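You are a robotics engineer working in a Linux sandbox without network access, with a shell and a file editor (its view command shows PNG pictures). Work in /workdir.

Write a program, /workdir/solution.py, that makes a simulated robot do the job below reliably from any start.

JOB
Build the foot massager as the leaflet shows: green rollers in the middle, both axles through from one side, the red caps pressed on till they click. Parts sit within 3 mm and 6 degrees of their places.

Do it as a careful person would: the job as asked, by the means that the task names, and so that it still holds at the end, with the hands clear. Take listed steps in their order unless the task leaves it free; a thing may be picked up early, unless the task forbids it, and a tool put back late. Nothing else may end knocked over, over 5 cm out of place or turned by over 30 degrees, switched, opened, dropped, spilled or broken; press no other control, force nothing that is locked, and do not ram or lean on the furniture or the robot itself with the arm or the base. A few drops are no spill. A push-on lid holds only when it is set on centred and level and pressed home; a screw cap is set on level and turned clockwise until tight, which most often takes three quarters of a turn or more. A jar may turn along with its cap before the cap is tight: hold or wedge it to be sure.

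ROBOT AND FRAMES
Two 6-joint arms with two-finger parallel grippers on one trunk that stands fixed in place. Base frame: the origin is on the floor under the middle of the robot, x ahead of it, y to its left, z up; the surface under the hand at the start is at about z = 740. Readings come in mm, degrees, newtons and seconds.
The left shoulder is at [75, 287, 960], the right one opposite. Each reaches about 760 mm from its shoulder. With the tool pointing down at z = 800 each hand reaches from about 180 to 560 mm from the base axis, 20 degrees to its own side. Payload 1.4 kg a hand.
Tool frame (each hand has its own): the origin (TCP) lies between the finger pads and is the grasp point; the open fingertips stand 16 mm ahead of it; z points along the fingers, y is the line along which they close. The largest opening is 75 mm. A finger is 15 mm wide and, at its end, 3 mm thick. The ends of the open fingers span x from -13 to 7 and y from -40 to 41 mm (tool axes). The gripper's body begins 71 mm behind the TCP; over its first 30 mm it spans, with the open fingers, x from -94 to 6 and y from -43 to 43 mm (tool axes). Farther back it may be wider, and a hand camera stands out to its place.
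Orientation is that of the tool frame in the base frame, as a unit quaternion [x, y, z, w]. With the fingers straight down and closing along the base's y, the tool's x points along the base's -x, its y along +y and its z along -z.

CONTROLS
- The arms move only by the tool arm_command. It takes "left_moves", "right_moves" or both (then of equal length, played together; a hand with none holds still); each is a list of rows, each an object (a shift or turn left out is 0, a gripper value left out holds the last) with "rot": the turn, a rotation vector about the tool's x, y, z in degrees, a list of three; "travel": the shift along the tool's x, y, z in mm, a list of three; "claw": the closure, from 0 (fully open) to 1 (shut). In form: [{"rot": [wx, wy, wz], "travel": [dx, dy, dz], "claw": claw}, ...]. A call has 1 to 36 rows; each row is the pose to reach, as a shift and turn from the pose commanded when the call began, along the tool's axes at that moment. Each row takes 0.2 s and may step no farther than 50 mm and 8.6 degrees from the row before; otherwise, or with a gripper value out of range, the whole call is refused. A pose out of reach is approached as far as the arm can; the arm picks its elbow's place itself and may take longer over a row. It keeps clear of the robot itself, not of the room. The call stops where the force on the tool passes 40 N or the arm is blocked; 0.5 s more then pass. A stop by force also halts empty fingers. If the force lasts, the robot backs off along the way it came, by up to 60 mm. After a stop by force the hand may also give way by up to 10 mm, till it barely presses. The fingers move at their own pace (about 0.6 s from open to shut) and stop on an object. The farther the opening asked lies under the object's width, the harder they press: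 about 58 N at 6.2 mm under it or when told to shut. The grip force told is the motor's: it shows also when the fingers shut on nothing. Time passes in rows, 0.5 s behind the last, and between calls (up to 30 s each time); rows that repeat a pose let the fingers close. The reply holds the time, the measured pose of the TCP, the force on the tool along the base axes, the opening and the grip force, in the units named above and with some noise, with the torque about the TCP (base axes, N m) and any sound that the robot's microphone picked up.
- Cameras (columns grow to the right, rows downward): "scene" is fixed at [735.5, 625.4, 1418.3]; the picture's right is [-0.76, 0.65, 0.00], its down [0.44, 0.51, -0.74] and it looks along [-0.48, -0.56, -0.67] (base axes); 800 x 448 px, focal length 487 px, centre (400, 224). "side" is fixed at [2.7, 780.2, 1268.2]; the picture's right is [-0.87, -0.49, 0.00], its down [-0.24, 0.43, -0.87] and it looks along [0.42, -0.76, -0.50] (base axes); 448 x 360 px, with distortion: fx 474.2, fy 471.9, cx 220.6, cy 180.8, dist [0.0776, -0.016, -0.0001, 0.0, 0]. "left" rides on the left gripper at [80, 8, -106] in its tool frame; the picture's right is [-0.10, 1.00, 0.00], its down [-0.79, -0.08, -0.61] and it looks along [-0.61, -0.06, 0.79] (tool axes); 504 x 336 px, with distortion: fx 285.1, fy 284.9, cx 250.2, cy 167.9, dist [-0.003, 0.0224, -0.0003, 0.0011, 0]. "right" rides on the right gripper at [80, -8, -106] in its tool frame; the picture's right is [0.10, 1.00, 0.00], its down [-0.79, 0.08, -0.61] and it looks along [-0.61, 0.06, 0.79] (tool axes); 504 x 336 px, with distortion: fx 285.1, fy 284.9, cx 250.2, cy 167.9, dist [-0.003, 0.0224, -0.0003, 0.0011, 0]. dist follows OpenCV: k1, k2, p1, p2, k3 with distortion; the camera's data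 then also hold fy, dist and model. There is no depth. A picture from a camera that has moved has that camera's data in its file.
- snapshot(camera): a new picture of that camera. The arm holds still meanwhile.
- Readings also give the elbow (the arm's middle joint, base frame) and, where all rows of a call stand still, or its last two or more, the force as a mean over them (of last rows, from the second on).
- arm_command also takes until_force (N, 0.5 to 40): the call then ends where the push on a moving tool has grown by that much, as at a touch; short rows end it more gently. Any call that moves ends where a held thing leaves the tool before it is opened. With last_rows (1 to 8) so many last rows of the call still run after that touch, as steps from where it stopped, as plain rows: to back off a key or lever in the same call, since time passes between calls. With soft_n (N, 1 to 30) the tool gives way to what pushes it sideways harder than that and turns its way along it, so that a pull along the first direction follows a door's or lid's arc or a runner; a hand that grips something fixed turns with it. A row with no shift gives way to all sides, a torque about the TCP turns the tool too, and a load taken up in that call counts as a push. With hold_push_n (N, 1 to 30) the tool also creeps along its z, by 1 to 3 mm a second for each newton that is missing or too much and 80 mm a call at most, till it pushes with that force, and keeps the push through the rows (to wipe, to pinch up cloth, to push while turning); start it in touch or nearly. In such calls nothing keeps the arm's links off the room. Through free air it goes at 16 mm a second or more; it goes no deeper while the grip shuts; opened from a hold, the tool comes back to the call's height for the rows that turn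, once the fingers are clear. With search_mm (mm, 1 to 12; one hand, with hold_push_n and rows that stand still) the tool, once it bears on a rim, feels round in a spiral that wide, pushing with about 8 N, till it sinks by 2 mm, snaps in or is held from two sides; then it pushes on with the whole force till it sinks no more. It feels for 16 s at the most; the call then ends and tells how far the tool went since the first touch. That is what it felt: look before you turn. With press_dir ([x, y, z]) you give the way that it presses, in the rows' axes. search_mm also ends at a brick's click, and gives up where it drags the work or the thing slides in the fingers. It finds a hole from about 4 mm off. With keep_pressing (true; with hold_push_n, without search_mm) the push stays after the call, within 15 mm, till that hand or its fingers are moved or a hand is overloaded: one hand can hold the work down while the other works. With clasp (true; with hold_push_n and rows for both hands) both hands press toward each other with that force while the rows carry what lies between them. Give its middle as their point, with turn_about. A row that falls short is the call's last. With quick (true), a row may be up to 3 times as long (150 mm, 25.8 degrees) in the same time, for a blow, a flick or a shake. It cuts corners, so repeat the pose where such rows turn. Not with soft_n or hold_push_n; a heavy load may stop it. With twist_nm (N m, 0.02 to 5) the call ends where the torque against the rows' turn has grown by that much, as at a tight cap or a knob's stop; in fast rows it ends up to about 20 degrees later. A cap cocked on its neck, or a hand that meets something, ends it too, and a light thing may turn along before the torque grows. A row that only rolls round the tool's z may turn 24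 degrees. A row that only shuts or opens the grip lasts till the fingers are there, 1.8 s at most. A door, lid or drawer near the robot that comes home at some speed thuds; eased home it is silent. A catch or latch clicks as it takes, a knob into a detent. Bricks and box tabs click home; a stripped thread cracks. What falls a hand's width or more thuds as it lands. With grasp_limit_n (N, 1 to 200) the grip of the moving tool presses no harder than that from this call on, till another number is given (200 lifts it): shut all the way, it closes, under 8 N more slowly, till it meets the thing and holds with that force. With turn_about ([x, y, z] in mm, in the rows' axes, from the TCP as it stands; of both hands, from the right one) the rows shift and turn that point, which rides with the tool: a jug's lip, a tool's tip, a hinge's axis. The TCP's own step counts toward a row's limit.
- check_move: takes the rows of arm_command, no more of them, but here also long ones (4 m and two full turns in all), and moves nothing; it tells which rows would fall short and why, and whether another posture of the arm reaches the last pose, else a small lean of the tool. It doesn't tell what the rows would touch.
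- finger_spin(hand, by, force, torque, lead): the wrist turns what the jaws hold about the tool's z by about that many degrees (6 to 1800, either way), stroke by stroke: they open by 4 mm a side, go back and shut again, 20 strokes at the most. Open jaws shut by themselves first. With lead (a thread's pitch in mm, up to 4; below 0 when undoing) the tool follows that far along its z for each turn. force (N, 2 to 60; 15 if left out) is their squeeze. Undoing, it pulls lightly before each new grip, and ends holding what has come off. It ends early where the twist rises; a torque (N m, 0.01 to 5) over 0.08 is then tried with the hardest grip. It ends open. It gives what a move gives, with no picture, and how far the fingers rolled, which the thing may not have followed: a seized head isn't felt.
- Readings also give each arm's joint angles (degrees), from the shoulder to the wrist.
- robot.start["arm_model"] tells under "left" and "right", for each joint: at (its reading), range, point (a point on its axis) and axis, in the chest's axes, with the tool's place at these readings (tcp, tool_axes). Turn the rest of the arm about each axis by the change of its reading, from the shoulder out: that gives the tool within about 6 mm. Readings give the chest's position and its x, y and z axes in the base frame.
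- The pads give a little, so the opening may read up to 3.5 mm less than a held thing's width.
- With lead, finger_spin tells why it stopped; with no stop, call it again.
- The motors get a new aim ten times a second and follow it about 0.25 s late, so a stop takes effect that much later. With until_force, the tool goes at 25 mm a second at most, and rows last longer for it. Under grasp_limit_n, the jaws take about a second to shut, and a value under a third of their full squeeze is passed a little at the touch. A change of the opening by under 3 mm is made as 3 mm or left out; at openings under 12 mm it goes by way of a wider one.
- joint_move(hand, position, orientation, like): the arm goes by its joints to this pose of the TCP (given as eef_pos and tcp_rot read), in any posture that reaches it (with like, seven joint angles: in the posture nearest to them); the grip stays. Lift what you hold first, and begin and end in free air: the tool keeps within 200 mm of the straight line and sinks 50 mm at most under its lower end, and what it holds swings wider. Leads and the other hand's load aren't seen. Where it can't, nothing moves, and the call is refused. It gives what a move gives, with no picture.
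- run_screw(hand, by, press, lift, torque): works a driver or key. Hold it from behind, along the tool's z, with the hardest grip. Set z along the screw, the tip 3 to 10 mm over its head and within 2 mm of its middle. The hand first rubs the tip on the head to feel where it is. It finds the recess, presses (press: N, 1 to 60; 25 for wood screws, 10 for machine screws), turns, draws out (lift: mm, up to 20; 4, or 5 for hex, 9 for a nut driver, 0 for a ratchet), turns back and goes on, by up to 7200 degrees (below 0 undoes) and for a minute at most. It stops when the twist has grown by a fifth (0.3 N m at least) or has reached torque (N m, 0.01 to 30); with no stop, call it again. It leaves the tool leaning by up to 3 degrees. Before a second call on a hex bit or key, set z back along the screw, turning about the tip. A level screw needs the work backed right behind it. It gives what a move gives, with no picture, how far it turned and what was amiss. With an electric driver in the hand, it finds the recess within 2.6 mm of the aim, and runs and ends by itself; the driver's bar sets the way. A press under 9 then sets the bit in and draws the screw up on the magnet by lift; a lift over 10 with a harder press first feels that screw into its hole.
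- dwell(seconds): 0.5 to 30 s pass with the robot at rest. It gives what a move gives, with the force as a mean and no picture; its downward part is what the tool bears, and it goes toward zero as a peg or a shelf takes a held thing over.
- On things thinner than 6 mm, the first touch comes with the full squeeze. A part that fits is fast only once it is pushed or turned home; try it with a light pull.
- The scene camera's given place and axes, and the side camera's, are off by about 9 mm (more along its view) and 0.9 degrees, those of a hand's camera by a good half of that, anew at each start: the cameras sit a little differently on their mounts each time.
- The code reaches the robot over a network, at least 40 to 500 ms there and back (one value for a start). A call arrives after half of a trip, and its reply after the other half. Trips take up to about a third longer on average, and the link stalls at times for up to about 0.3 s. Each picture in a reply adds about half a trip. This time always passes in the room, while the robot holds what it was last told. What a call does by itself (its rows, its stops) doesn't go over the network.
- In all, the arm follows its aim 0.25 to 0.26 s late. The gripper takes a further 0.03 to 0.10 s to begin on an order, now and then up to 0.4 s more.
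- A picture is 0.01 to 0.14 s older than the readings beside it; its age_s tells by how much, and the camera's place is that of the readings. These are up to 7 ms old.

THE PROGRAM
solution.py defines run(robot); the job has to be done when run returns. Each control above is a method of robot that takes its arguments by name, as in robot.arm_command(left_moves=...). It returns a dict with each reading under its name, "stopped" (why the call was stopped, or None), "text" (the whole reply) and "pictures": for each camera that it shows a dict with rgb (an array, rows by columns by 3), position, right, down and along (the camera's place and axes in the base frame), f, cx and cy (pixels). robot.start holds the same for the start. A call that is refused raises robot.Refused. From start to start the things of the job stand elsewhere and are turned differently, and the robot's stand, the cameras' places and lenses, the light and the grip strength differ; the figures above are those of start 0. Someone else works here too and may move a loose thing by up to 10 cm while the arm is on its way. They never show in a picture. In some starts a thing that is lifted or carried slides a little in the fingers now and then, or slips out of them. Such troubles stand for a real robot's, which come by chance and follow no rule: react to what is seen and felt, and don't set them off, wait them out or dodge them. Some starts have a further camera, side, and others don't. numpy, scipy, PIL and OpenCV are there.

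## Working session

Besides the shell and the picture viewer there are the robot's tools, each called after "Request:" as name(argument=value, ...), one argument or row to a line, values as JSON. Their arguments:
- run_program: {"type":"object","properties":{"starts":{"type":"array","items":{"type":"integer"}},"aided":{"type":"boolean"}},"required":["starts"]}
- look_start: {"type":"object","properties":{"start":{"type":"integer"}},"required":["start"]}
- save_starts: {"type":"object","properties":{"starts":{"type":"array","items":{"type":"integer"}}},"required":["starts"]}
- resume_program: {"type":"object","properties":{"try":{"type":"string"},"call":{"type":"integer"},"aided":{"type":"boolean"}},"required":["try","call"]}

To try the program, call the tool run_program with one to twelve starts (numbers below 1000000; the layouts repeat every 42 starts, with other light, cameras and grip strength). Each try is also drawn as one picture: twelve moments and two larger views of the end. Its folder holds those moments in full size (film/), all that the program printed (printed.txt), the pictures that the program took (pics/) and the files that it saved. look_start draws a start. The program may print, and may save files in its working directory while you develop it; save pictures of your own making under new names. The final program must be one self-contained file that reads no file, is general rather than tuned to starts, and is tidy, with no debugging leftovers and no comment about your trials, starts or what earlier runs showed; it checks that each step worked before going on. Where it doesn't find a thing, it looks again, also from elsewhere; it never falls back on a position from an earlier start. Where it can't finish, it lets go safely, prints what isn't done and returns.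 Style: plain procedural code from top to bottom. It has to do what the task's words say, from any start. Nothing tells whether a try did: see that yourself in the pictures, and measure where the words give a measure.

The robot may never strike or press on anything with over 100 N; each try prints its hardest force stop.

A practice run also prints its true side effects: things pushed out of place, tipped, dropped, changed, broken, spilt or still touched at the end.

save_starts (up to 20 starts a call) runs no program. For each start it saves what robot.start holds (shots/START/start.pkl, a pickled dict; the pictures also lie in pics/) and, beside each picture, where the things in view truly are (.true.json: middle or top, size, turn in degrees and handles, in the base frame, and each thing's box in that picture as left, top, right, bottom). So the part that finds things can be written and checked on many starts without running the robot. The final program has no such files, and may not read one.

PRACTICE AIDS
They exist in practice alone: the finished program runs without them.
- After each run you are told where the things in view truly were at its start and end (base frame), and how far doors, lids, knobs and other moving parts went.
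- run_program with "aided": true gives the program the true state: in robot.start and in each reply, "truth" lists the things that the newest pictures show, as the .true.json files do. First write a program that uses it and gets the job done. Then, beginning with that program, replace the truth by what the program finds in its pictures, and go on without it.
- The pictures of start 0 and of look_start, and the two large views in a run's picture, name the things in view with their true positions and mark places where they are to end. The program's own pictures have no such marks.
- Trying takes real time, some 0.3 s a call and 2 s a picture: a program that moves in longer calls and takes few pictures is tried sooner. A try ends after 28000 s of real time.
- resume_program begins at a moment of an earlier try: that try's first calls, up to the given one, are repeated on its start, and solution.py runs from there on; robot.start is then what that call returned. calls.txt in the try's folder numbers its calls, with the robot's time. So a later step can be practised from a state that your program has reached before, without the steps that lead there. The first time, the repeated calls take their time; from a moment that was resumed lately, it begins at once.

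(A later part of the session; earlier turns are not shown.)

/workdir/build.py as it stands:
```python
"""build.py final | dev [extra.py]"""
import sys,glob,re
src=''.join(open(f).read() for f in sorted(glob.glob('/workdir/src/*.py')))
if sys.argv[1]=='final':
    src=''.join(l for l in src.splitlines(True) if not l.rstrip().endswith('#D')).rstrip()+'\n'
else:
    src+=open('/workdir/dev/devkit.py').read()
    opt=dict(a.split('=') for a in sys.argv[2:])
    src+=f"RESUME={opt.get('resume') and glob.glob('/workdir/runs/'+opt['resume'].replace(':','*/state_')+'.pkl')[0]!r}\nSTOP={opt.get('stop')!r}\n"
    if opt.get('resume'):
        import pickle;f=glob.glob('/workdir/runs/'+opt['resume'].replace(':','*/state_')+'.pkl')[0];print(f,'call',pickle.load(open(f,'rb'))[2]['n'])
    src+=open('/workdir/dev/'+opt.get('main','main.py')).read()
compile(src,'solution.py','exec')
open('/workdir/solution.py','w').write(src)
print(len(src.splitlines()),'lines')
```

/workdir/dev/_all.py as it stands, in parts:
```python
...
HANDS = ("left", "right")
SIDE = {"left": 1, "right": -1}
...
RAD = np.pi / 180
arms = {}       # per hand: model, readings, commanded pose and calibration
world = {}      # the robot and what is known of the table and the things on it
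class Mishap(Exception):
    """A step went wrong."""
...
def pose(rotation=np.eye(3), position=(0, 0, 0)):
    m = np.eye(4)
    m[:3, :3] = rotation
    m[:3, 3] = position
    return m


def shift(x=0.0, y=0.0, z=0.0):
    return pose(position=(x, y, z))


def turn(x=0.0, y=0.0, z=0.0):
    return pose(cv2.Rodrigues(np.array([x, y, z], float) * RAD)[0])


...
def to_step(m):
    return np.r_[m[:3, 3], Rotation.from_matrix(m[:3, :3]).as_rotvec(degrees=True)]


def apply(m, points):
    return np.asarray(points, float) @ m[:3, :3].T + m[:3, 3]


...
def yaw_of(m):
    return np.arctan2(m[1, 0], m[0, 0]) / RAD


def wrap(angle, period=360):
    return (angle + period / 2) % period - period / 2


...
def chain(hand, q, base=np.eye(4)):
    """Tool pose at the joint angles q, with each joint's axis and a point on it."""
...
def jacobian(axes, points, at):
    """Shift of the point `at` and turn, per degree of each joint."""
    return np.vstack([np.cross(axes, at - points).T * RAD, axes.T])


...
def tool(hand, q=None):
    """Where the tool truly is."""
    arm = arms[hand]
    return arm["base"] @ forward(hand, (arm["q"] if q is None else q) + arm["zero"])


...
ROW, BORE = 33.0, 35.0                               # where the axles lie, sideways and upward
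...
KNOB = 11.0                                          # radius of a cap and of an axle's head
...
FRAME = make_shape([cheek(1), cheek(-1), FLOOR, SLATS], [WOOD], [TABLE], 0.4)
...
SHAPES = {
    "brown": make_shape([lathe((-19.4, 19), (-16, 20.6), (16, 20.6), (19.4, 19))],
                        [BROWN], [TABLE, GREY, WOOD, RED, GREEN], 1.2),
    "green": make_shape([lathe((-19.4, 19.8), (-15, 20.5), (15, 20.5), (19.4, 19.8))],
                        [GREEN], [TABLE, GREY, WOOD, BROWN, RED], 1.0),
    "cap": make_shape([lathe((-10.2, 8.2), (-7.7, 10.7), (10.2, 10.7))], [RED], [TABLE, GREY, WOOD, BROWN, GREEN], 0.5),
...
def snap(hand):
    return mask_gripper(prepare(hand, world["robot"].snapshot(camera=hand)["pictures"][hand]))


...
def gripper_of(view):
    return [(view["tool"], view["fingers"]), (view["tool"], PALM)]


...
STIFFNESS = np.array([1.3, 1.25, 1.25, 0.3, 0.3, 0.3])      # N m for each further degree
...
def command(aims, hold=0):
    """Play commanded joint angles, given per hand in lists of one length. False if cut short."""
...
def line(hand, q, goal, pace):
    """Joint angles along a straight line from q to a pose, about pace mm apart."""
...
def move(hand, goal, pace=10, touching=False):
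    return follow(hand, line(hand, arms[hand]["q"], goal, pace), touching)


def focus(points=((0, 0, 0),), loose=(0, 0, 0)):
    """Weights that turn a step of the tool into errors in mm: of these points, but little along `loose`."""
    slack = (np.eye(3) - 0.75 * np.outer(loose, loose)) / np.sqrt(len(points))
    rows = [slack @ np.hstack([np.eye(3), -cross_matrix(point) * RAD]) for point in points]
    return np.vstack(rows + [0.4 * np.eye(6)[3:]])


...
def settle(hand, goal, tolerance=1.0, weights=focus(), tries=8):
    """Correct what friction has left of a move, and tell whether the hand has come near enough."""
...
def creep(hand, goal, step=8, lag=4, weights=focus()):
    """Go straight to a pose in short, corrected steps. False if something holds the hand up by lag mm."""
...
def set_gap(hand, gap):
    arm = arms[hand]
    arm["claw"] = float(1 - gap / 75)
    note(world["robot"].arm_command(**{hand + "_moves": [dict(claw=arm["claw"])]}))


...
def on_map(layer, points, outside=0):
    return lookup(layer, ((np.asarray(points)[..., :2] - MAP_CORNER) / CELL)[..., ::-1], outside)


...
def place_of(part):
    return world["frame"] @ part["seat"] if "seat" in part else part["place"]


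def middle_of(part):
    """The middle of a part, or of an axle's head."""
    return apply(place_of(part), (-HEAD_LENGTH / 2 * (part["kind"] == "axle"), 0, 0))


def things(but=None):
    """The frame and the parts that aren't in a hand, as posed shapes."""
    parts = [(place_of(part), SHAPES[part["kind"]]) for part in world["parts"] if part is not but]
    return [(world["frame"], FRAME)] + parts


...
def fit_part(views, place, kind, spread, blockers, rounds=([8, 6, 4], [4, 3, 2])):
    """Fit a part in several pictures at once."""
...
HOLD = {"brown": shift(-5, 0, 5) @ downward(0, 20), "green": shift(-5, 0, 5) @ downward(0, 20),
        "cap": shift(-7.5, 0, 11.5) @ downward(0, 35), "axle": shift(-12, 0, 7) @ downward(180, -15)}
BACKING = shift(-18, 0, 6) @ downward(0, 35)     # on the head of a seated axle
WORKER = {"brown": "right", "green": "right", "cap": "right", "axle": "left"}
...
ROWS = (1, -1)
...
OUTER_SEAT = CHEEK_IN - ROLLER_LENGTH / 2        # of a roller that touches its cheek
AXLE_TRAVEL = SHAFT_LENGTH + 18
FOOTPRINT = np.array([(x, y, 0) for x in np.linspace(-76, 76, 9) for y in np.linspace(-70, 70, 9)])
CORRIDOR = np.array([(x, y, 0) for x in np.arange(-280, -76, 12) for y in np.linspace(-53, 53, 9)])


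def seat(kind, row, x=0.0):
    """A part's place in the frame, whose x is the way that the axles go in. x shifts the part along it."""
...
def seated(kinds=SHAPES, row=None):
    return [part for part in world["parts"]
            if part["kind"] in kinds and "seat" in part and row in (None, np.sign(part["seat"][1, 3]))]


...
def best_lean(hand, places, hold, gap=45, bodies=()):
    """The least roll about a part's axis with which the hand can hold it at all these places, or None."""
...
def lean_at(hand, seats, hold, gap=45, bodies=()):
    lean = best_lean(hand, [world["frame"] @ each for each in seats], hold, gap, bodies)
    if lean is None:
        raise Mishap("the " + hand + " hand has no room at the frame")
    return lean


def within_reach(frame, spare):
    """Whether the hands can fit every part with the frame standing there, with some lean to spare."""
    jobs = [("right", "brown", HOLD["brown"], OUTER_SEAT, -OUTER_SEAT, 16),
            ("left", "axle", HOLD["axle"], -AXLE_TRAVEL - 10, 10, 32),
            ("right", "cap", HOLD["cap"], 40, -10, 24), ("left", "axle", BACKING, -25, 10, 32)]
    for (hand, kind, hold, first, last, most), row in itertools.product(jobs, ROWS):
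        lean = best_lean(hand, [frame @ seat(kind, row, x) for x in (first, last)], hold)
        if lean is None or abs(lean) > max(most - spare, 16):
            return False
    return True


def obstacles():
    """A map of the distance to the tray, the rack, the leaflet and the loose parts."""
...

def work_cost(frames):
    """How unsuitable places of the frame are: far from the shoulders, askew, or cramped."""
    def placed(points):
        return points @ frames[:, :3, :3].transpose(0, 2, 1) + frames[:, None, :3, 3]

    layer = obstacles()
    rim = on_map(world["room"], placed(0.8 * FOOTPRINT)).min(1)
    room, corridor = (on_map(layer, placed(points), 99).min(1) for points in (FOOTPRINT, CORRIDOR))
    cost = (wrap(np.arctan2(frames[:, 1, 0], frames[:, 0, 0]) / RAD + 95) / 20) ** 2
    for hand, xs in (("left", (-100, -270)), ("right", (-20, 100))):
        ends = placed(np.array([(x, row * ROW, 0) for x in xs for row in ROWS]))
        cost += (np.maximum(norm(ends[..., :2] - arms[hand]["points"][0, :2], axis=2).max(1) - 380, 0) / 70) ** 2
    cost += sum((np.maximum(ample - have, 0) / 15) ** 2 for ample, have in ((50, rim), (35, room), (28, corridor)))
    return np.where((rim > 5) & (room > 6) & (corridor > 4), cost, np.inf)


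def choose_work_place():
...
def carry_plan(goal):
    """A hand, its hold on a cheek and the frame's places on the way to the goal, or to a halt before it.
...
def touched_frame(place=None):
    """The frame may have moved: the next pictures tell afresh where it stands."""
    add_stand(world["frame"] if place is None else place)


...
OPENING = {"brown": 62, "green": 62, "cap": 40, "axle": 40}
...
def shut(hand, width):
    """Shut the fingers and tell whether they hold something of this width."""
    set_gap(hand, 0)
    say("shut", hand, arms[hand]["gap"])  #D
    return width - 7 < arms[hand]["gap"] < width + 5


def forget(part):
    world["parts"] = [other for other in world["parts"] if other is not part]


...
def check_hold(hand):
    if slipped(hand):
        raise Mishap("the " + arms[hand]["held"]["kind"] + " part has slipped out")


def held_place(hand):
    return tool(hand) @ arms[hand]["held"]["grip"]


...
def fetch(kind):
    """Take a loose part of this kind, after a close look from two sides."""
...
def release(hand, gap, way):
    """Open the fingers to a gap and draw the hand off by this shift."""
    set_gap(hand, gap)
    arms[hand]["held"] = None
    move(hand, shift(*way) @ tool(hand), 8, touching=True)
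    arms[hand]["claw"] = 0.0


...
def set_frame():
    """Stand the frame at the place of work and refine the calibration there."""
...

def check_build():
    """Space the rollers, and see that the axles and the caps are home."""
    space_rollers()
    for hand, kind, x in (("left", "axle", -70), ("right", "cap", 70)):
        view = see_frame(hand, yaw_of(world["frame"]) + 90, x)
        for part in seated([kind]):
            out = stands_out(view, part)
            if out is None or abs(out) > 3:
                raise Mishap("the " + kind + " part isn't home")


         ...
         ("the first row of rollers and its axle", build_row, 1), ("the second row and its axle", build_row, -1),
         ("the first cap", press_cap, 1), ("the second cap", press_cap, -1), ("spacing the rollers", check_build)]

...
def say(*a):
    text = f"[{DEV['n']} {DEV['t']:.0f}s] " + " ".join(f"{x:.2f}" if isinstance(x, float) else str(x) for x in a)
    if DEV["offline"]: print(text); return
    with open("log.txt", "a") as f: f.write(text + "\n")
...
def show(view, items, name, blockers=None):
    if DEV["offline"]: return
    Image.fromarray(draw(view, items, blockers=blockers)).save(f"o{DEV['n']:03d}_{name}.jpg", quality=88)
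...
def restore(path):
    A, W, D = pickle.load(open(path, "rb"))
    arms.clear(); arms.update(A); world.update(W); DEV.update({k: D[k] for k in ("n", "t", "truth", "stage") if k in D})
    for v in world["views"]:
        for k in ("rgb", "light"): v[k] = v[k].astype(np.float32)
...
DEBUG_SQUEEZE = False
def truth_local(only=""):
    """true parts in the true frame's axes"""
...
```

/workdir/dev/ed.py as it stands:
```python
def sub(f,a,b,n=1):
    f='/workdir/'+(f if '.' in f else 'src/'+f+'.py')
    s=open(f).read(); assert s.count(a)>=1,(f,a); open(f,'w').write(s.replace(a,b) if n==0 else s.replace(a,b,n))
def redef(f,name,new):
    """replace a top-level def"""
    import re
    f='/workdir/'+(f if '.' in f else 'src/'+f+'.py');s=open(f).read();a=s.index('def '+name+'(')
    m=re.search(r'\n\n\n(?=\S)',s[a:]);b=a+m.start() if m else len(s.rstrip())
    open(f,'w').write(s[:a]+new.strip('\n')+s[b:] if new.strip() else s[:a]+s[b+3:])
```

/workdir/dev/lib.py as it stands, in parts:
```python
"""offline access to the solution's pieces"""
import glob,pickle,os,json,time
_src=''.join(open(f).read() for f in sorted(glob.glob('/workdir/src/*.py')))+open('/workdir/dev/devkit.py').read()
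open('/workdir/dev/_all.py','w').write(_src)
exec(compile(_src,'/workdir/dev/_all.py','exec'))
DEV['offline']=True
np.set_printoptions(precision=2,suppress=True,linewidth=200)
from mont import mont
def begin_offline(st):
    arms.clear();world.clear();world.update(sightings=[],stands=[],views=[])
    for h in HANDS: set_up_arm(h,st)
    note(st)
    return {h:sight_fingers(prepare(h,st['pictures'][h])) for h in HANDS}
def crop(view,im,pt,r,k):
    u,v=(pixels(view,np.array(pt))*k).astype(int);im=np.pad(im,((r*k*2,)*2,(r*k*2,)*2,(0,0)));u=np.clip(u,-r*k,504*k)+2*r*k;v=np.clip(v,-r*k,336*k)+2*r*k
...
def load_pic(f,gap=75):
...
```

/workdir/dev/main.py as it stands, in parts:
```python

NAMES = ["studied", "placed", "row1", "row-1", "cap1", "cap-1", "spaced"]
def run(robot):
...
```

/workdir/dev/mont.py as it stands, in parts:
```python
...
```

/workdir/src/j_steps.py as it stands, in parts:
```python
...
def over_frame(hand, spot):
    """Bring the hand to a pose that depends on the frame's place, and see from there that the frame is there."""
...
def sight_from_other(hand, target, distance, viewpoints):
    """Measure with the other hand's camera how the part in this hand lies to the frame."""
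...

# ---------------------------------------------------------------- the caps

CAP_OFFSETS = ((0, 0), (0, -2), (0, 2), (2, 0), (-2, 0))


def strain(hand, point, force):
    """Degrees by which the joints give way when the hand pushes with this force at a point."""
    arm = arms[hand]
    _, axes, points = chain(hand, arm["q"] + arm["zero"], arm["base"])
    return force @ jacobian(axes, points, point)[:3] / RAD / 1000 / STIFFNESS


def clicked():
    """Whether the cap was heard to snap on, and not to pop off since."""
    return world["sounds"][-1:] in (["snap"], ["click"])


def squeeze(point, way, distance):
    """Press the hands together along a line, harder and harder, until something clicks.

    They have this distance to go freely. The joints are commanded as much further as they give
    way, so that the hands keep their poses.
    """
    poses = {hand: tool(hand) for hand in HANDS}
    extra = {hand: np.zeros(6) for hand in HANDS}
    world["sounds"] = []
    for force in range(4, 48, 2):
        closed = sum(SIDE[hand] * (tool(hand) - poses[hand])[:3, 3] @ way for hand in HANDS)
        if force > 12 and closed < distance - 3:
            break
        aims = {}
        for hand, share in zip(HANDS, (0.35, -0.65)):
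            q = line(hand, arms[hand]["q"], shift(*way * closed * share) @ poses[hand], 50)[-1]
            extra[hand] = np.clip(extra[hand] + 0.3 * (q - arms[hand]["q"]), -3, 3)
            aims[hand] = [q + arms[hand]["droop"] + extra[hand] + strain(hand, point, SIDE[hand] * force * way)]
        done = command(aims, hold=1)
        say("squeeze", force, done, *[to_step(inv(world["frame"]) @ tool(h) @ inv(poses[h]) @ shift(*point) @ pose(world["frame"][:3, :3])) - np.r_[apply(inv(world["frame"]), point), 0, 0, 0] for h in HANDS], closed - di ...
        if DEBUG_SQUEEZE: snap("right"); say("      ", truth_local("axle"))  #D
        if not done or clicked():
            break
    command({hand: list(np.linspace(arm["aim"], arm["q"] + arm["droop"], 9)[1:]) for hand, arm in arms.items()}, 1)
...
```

View /workdir/v/a.png

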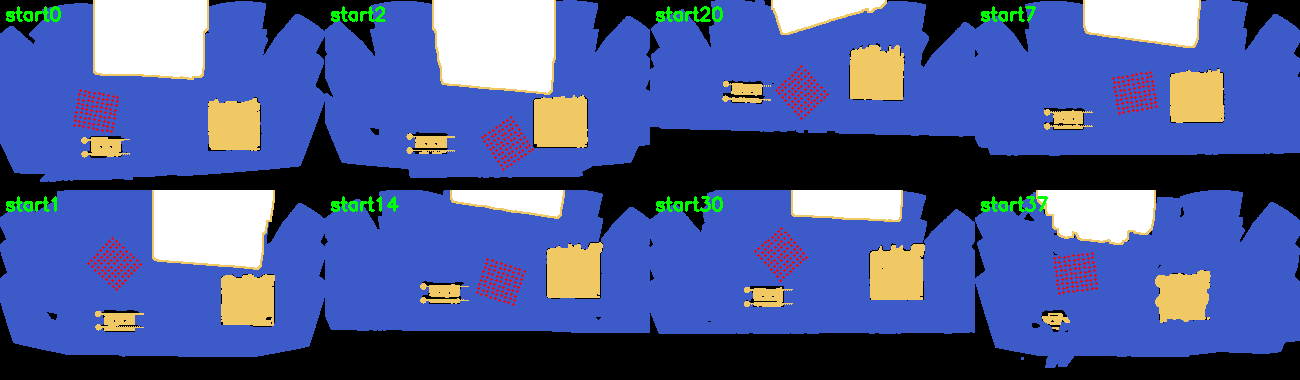

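```bash
cd /workdir; cat dev/ed.py; cp -r src /tmp/src_bak1; python3 - <<'EOF'
import sys; sys.path.insert(0,'/workdir/dev')
from ed import *
s=open('/workdir/src/j_steps.py').read()
i=s.index('# ---------------------------------------------------------------- the caps')
s=s[:i]+'''# ---------------------------------------------------------------- the caps

CAP_OFFSETS = ((0, 0), (0, -2), (0, 2), (2, 0), (-2, 0))
FLEX = 0.05     # the share by which the joints give way further than they read


def strain(hand, point, way):
    """Degrees by which the joints give way for each newton of a push through a point.

    A command far ahead of its hand counts as a block, so the push is aimed as far downward as
    keeps that lead short.
    """
    arm = arms[hand]
    _, axes, points = chain(hand, arm["q"] + arm["zero"], arm["base"])
    effect = jacobian(axes, points, point)[:3]
    for down in np.arange(0, 0.65, 0.1):
        give = (way - (0, 0, down)) @ effect / RAD / 1000 / STIFFNESS
        if norm(effect @ give) < 4.2:
            break
    say("strain", hand, down, give * 30)  #D
    return give


def clicked():
    """Whether the cap was heard to snap on, and not to pop off since."""
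    return world["sounds"][-1:] in (["snap"], ["click"])


def squeeze(point, way, span):
    """Press the hands together along a line, harder and harder, until something clicks.

    The joints are commanded as much further as they give way, so that the hands keep their poses.
    False if the hands are held further apart than span.
    """
    poses = {hand: tool(hand) for hand in HANDS}
    give = {hand: strain(hand, point, SIDE[hand] * way) for hand in HANDS}
    extra = {hand: np.zeros(6) for hand in HANDS}
    bent = {hand: arms[hand]["q"] for hand in HANDS}
    distance, closed = (poses["right"] - poses["left"])[:3, 3] @ way - span, 0
    for force in range(4, 36, 2):
        aims = {}
        for hand, share in zip(HANDS, (0.35, -0.65)):
            q = line(hand, bent[hand], shift(*way * closed * share) @ poses[hand], 50)[-1]
            extra[hand] = np.clip(extra[hand] + 0.3 * (q - bent[hand]), -3, 3)
            aims[hand] = [q + arms[hand]["droop"] + extra[hand] + (1 + FLEX) * force * give[hand]]
        if force > 12 and closed < distance - 4 or any(abs(aims[hand][0] - arms[hand]["q"])[0] > 9.7 for hand in HANDS):
            break
        done = command(aims, hold=1)
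        bent = {hand: arms[hand]["q"] - done * FLEX * force * give[hand] for hand in HANDS}
        closed = sum(SIDE[hand] * (tool(hand, bent[hand]) - poses[hand])[:3, 3] @ way for hand in HANDS)
        say("squeeze", force, done, *[to_step(inv(world["frame"]) @ tool(h, bent[h]) @ inv(poses[h]) @ shift(*point) @ pose(world["frame"][:3, :3])) - np.r_[apply(inv(world["frame"]), point), 0, 0, 0] for h in HANDS], closed - distance, world["frame"][:3, :3].T @ world["robot"].last["left_force"], world["frame"][:3, :3].T @ world["robot"].last["right_force"], np.array([(arms[h]["aim"] - arms[h]["q"])[0] for h in HANDS]))  #D
        if DEBUG_SQUEEZE: snap("right"); say("      ", truth_local("axle"))  #D
        if not done or clicked():
            break
    command({hand: list(np.linspace(arm["aim"], bent[hand] + arm["droop"], 13)[1:]) for hand, arm in arms.items()}, 1)
    say("eased", *[to_step(inv(world["frame"]) @ tool(h) @ inv(poses[h]) @ shift(*point) @ pose(world["frame"][:3, :3])) - np.r_[apply(inv(world["frame"]), point), 0, 0, 0] for h in HANDS], world["robot"].last["left_force"], world["robot"].last["right_force"])  #D
    return clicked() or closed > distance - 4


def stands_out(view, part):
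    """How far a seated axle or cap is seen from its place, along its own x, or None if it isn't seen."""
    found = fit_part([view], place_of(part), part["kind"], [4, 0.5, 0.5, 0.01, 0.1, 0.1], things(part))
    say("   home", part["kind"], found["agree"], found["share"], found["sure"], to_step(inv(place_of(part)) @ found["place"]))  #D
    show(view, [(world["frame"], FRAME), (found["place"], SHAPES[part["kind"]])], "home", gripper_of(view) + things(part))  #D
    return to_step(inv(place_of(part)) @ found["place"])[0] if found["sure"] else None


def take_end(part):
    """Take a seated axle by its head, or a cap on its tip. Gives how far that stands from home."""
    kind = part["kind"]
    hand, hold = WORKER[kind], BACKING if kind == "axle" else HOLD[kind]
    lean = lean_at(hand, [shift(z=z) @ part["seat"] for z in (0, 45)], hold, OPENING[kind], things()[:1])

    def spot(x=-25, z=45):
        return place_of(part) @ turn(x=lean) @ shift(x, 0, z) @ hold

    arms[hand]["claw"] = 1 - OPENING[kind] / 75
    out = min(stands_out(over_frame(hand, spot), part) or 0, 0)
    move(hand, spot(out - 4, 24))
    settle(hand, spot(out - 4, 24), 1.5)
    touched_frame()
    if creep(hand, spot(out, 0), 9):
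        settle(hand, spot(out, 0), 1.2, tries=4)
    if not shut(hand, 2 * KNOB):
        if kind == "cap":
            forget(part)
        raise Mishap("the fingers missed the " + kind + " part at the frame")
    return -out


def offer_cap(row):
    """Slip a cap over the tip of an axle, whose head the left hand takes. Gives how far it is from home."""
    hand = "right"
    fetch("cap")
    held = arms[hand]["held"]
    aside = shift(0, *CAP_OFFSETS[world["misses"] % len(CAP_OFFSETS)])
    lean = lean_at(hand, [seat("cap", row, x) for x in (35, 0)], HOLD["cap"])

    def spot(x=30, z=32):
        return world["frame"] @ aside @ shift(z=z) @ seat("cap", row, x) @ turn(x=lean) @ inv(held["grip"])

    over_frame(hand, spot)
    sight_from_other(hand, (70, 15 * row, 45), 260, [(50, 40), (-15, 40)])
    say("TRUTH", truth_local("axle"), "thought", apply(inv(world["frame"]), held_place(hand)[:3, 3]))  #D
    out = take_end(*seated(["axle"], row))
    backing = tool("left")
    check_hold(hand)
    weights = focus(apply(held["grip"], [(0, 0, 0), (40, 0, 0)]), held["grip"][:3, 0])
    move(hand, spot(26, 0))
    settle(hand, spot(22, 0), 0.8, weights)
    for x in (17, 13, 9, 5):
        if not creep(hand, spot(x, 0), 5, 2, weights):
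            break
    check_hold(hand)
    return out + (tool(hand) - spot(0, 0) + backing - tool("left"))[:3, 3] @ world["frame"][:3, 0]


def press_cap(row):
    """Press a cap on the tip of an axle, whose head the left hand holds against it."""
    if seated(["cap"], row):
        distance = sum(take_end(part) for part in seated(["cap", "axle"], row)[::-1])
    else:
        distance = offer_cap(row)
    cap, way = dict(kind="cap", seat=seat("cap", row)), world["frame"][:3, 0]
    span = (tool("right") - tool("left"))[:3, 3] @ way - distance
    world["sounds"] = []
    touched_frame()
    for _ in range(3):
        if not clicked() and not squeeze(middle_of(cap), way, span):
            world["misses"] += 1
            raise Mishap("the cap hasn't gone on the axle")
    if arms["right"]["held"]:
        check_hold("right")
        world["parts"].append(cap)
    set_gap("right", OPENING["cap"])
    for hand in HANDS:
        release(hand, OPENING["cap"], -SIDE[hand] * 20 * way + (0, 0, 45))
    if not clicked():
        raise Mishap("the cap hasn't clicked")


'''
open('/workdir/src/j_steps.py','w').write(s)
sub('h_frame','"cap": shift(-7.5, 0, 11.5)','"cap": shift(-10, 0, 11.5)')
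sub('h_frame','BACKING = shift(-18, 0, 6)','BACKING = shift(-21, 0, 6)')
sub('h_frame','''CORRIDOR = np.array([(x, y, 0) for x in np.arange(-280, -76, 12) for y in np.linspace(-53, 53, 9)])
''','''CORRIDOR = np.array([(x, y, 0) for x in np.arange(-280, -76, 12) for y in np.linspace(-53, 53, 9)])
ENDS = np.array([(x, y, 0) for x in (-100, -88, 88, 100) for y in np.linspace(-53, 53, 9)])
LONGEST_LEVER = 385                              # at which a shoulder can still press a cap on
''')
redef('h_frame','within_reach','''def threaded():
    return len(seated(["axle"])) == len(ROWS)


def within_reach(frame, spare):
    """Whether the hands can fit every part with the frame standing there, with some lean to spare."""
    jobs = [("left", "axle", HOLD["axle"], -AXLE_TRAVEL - 10, 10, 32),
            ("right", "brown", HOLD["brown"], OUTER_SEAT, -OUTER_SEAT, 16),
            ("right", "cap", HOLD["cap"], 40, -10, 24), ("left", "axle", BACKING, -25, 10, 32)]
    for (hand, kind, hold, first, last, most), row in itertools.product(jobs[threaded():], ROWS):
        lean = best_lean(hand, [frame @ seat(kind, row, x) for x in (first, last)], hold)
        if lean is None or abs(lean) > max(most - spare, 16):
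            return False
    return True
''')
redef('h_frame','work_cost','''def leverage(frames):
    """The longest lever that a push along an axle has about a shoulder, for each place of the frame."""
    return ROW + np.max([abs(((frames[:, :2, 3] - arms[hand]["points"][0, :2]) * frames[:, :2, 1]).sum(1))
                         for hand in HANDS], 0)


def work_cost(frames):
    """How unsuitable places of the frame are: far from the shoulders, askew, or cramped."""
    def placed(points):
        return points @ frames[:, :3, :3].transpose(0, 2, 1) + frames[:, None, :3, 3]

    layer = obstacles()
    rim = on_map(world["room"], placed(0.8 * FOOTPRINT)).min(1)
    room, ends = (on_map(layer, placed(points), 99).min(1) for points in (FOOTPRINT, ENDS if threaded() else CORRIDOR))
    cost = (wrap(np.arctan2(frames[:, 1, 0], frames[:, 0, 0]) / RAD + 95) / 20) ** 2
    cost += threaded() * (np.maximum(leverage(frames) - LONGEST_LEVER + 40, 0) / 20) ** 2
    for hand, xs in (("left", (-100, -100 if threaded() else -270)), ("right", (-20, 100))):
        grips = placed(np.array([(x, row * ROW, 0) for x in xs for row in ROWS]))
        cost += (np.maximum(norm(grips[..., :2] - arms[hand]["points"][0, :2], axis=2).max(1) - 380, 0) / 70) ** 2
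    cost += sum((np.maximum(ample - have, 0) / 15) ** 2 for ample, have in ((50, rim), (35, room), (28, ends)))
    return np.where((rim > 5) & (room > 6) & (ends > 4), cost, np.inf)
''')
sub('k_main','''def check_build():''','''def square_frame():
    """Stand the frame where the shoulders can bear a hard push along the axles, if it can be moved."""
    if leverage(world["frame"][None]) > LONGEST_LEVER and world["misses"] < 3:
        world["misses"] += 1
        set_frame()


def check_build():''')
sub('k_main','''         ("the first cap", press_cap, 1), ("the second cap", press_cap, -1), ("spacing the rollers", check_build)]''',
'''         ("squaring the frame", square_frame), ("the first cap", press_cap, 1), ("the second cap", press_cap, -1),
         ("spacing the rollers", check_build)]''')
EOF
sed -i 's/"row-1", "cap1"/"row-1", "squared", "cap1"/' dev/main.py
cat > dev/t53.py <<'EOF'
import sys; sys.path.insert(0,'/workdir/dev')
from lib import *
import glob
for f in sorted(glob.glob('/workdir/runs/02[79]*/state_row-1.pkl')):
    restore(f); print(f, world['frame'][:2,3], round(yaw_of(world['frame'])), leverage(world['frame'][None]))
    g=choose_work_place(); print('   lever',leverage(g[None]), work_cost(np.array([world['frame'],g])))
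    try: carry_plan(g)
    except Mishap as e: print(e)
EOF
python3 dev/t53.py
```

```text
def sub(f,a,b,n=1):
    f='/workdir/'+(f if '.' in f else 'src/'+f+'.py')
    s=open(f).read(); assert s.count(a)>=1,(f,a); open(f,'w').write(s.replace(a,b) if n==0 else s.replace(a,b,n))
def redef(f,name,new):
    """replace a top-level def"""
    import re
    f='/workdir/'+(f if '.' in f else 'src/'+f+'.py');s=open(f).read();a=s.index('def '+name+'(')
    m=re.search(r'\n\n\n(?=\S)',s[a:]);b=a+m.start() if m else len(s.rstrip())
    open(f,'w').write(s[:a]+new.strip('\n')+s[b:] if new.strip() else s[:a]+s[b+3:])
/workdir/runs/027_start20/state_row-1.pkl [419.51  49.77] -80 [449.19]
[423 701s] work place [410.  20.] -90.00 12.33 12.33
   lever [383.] [37.5  12.33]
[423 701s] carry 1 1 -10.28 1 0.00 (np.float64(40.0), 'left') [ 0.  0. -1.]
/workdir/runs/029_start1/state_row-1.pkl [378.29 -58.88] -111 [457.61]
[445 829s] work place [300. -50.] -95.00 0.00 0.00
   lever [302.59] [35.6  0. ]
[445 829s] carry 1 1 15.70 1 0.00 (np.float64(40.0), 'right') [ 0.  0. -1.]
/workdir/runs/029_start14/state_row-1.pkl [473.65 -63.92] -110 [547.56]
[476 914s] work place [390. -60.] -90.00 3.30 3.30
   lever [362.9] [114.16   3.3 ]
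[476 914s] carry 1 1 20.43 1 0.00 (np.float64(40.0), 'right') [ 0.  0. -1.]
/workdir/runs/029_start2/state_row-1.pkl [337.87 -10.95] -106 [385.23]
[546 812s] work place [280.   0.] -95.00 0.15 0.15
   lever [278.41] [5.52 0.15]
[546 812s] carry 1 1 10.83 1 0.00 (np.float64(40.0), 'left') [ 0.  0. -1.]
/workdir/runs/029_start30/state_row-1.pkl [443.77 -50.61] -117 [533.6]
[505 825s] work place [380. -50.] -90.00 2.29 2.29
   lever [353.2] [98.08  2.29]
[505 825s] carry 1 1 26.70 1 0.00 (np.float64(40.0), 'right') [ 0.  0. -1.]
/workdir/runs/029_start37/state_row-1.pkl [338.39  89.93] -111 [367.6]
[579 896s] work place [300.  80.] -90.00 2.48 2.48
   lever [273.] [5.66 2.48]
[579 896s] carry 1 1 20.66 1 0.00 (np.float64(40.0), 'left') [ 0.  0. -1.]
/workdir/runs/029_start7/state_row-1.pkl [431.65  34.71] -107 [467.24]
[528 747s] work place [340.  40.] -90.00 2.19 2.19
   lever [313.1] [47.42  2.19]
[528 747s] carry 1 1 17.44 1 0.00 (np.float64(40.0), 'left') [ 0.  0. -1.]
```

```bash
cd /workdir; python3 - <<'EOF'
import sys; sys.path.insert(0,'/workdir/dev')
from ed import *
sub('j_steps','release(hand, OPENING["cap"], -SIDE[hand] * 20 * way + (0, 0, 45))','release(hand, OPENING["cap"], -50 * tool(hand)[:3, 2])')
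sub('h_frame','LONGEST_LEVER = 385','LONGEST_LEVER = 395')
EOF
python3 build.py dev resume=029_start14:row-1
```

```text
/workdir/runs/029_start14/state_row-1.pkl call 476
2151 lines
```

Request:
resume_program(
  try="029_start14",
  call=476,
  aided=true,
)

```text
start 14: the program ran to its end; ended at 1896 s after 499 calls; force stops 0; side effects: none; picture: runs/037_start14/film.png
truly, at the start (base frame, mm): massager frame middle [480.0, 1.0, 767.0], turned 72.0 degrees; ribbed roller middle [576.0, -220.0, 772.0], turned 65.0 degrees; studded roller middle [576.0, -360.0, 772.0], turned -96.0 degrees; ribbed roller middle [501.0, -290.0, 772.0], turned -145.0 degrees; ribbed roller middle [501.0, -360.0, 772.0], turned -158.0 degrees; studded roller middle [501.0, -220.0, 772.0], turned -12.0 degrees; ribbed roller middle [576.0, -290.0, 772.0], turned -96.0 degrees; steel axle middle [404.0, 221.0, 760.0], turned 0.0 degrees; steel axle middle [458.0, 221.0, 760.0], turned 0.0 degrees; axle cap middle [441.0, -261.0, 761.0], turned 90.0 degrees; axle cap middle [438.0, -363.0, 759.0], turned -80.0 degrees
truly, at the end (base frame, mm): massager frame middle [392.0, -50.0, 767.0], turned 92.0 degrees; ribbed roller middle [424.0, -8.0, 774.0], turned 2.0 degrees; studded roller middle [359.0, -50.0, 774.0], turned -178.0 degrees; ribbed roller middle [426.0, -89.0, 774.0], turned 2.0 degrees; ribbed roller middle [360.0, -93.0, 774.0], turned -178.0 degrees; studded roller middle [425.0, -47.0, 774.0], turned 2.0 degrees; ribbed roller middle [358.0, -10.0, 774.0], turned 2.0 degrees; steel axle middle [359.0, -48.0, 775.0], turned 2.0 degrees; steel axle middle [425.0, -46.0, 775.0], turned 2.0 degrees; axle cap middle [428.0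, -135.0, 775.0], turned 3.0 degrees; axle cap middle [362.0, -138.0, 775.0], turned -178.0 degrees
Mishap: the frame doesn't come to the place of work
Mishap: the frame doesn't come to the place of work
Mishap: the cap part had to be laid afresh
BUILT
```

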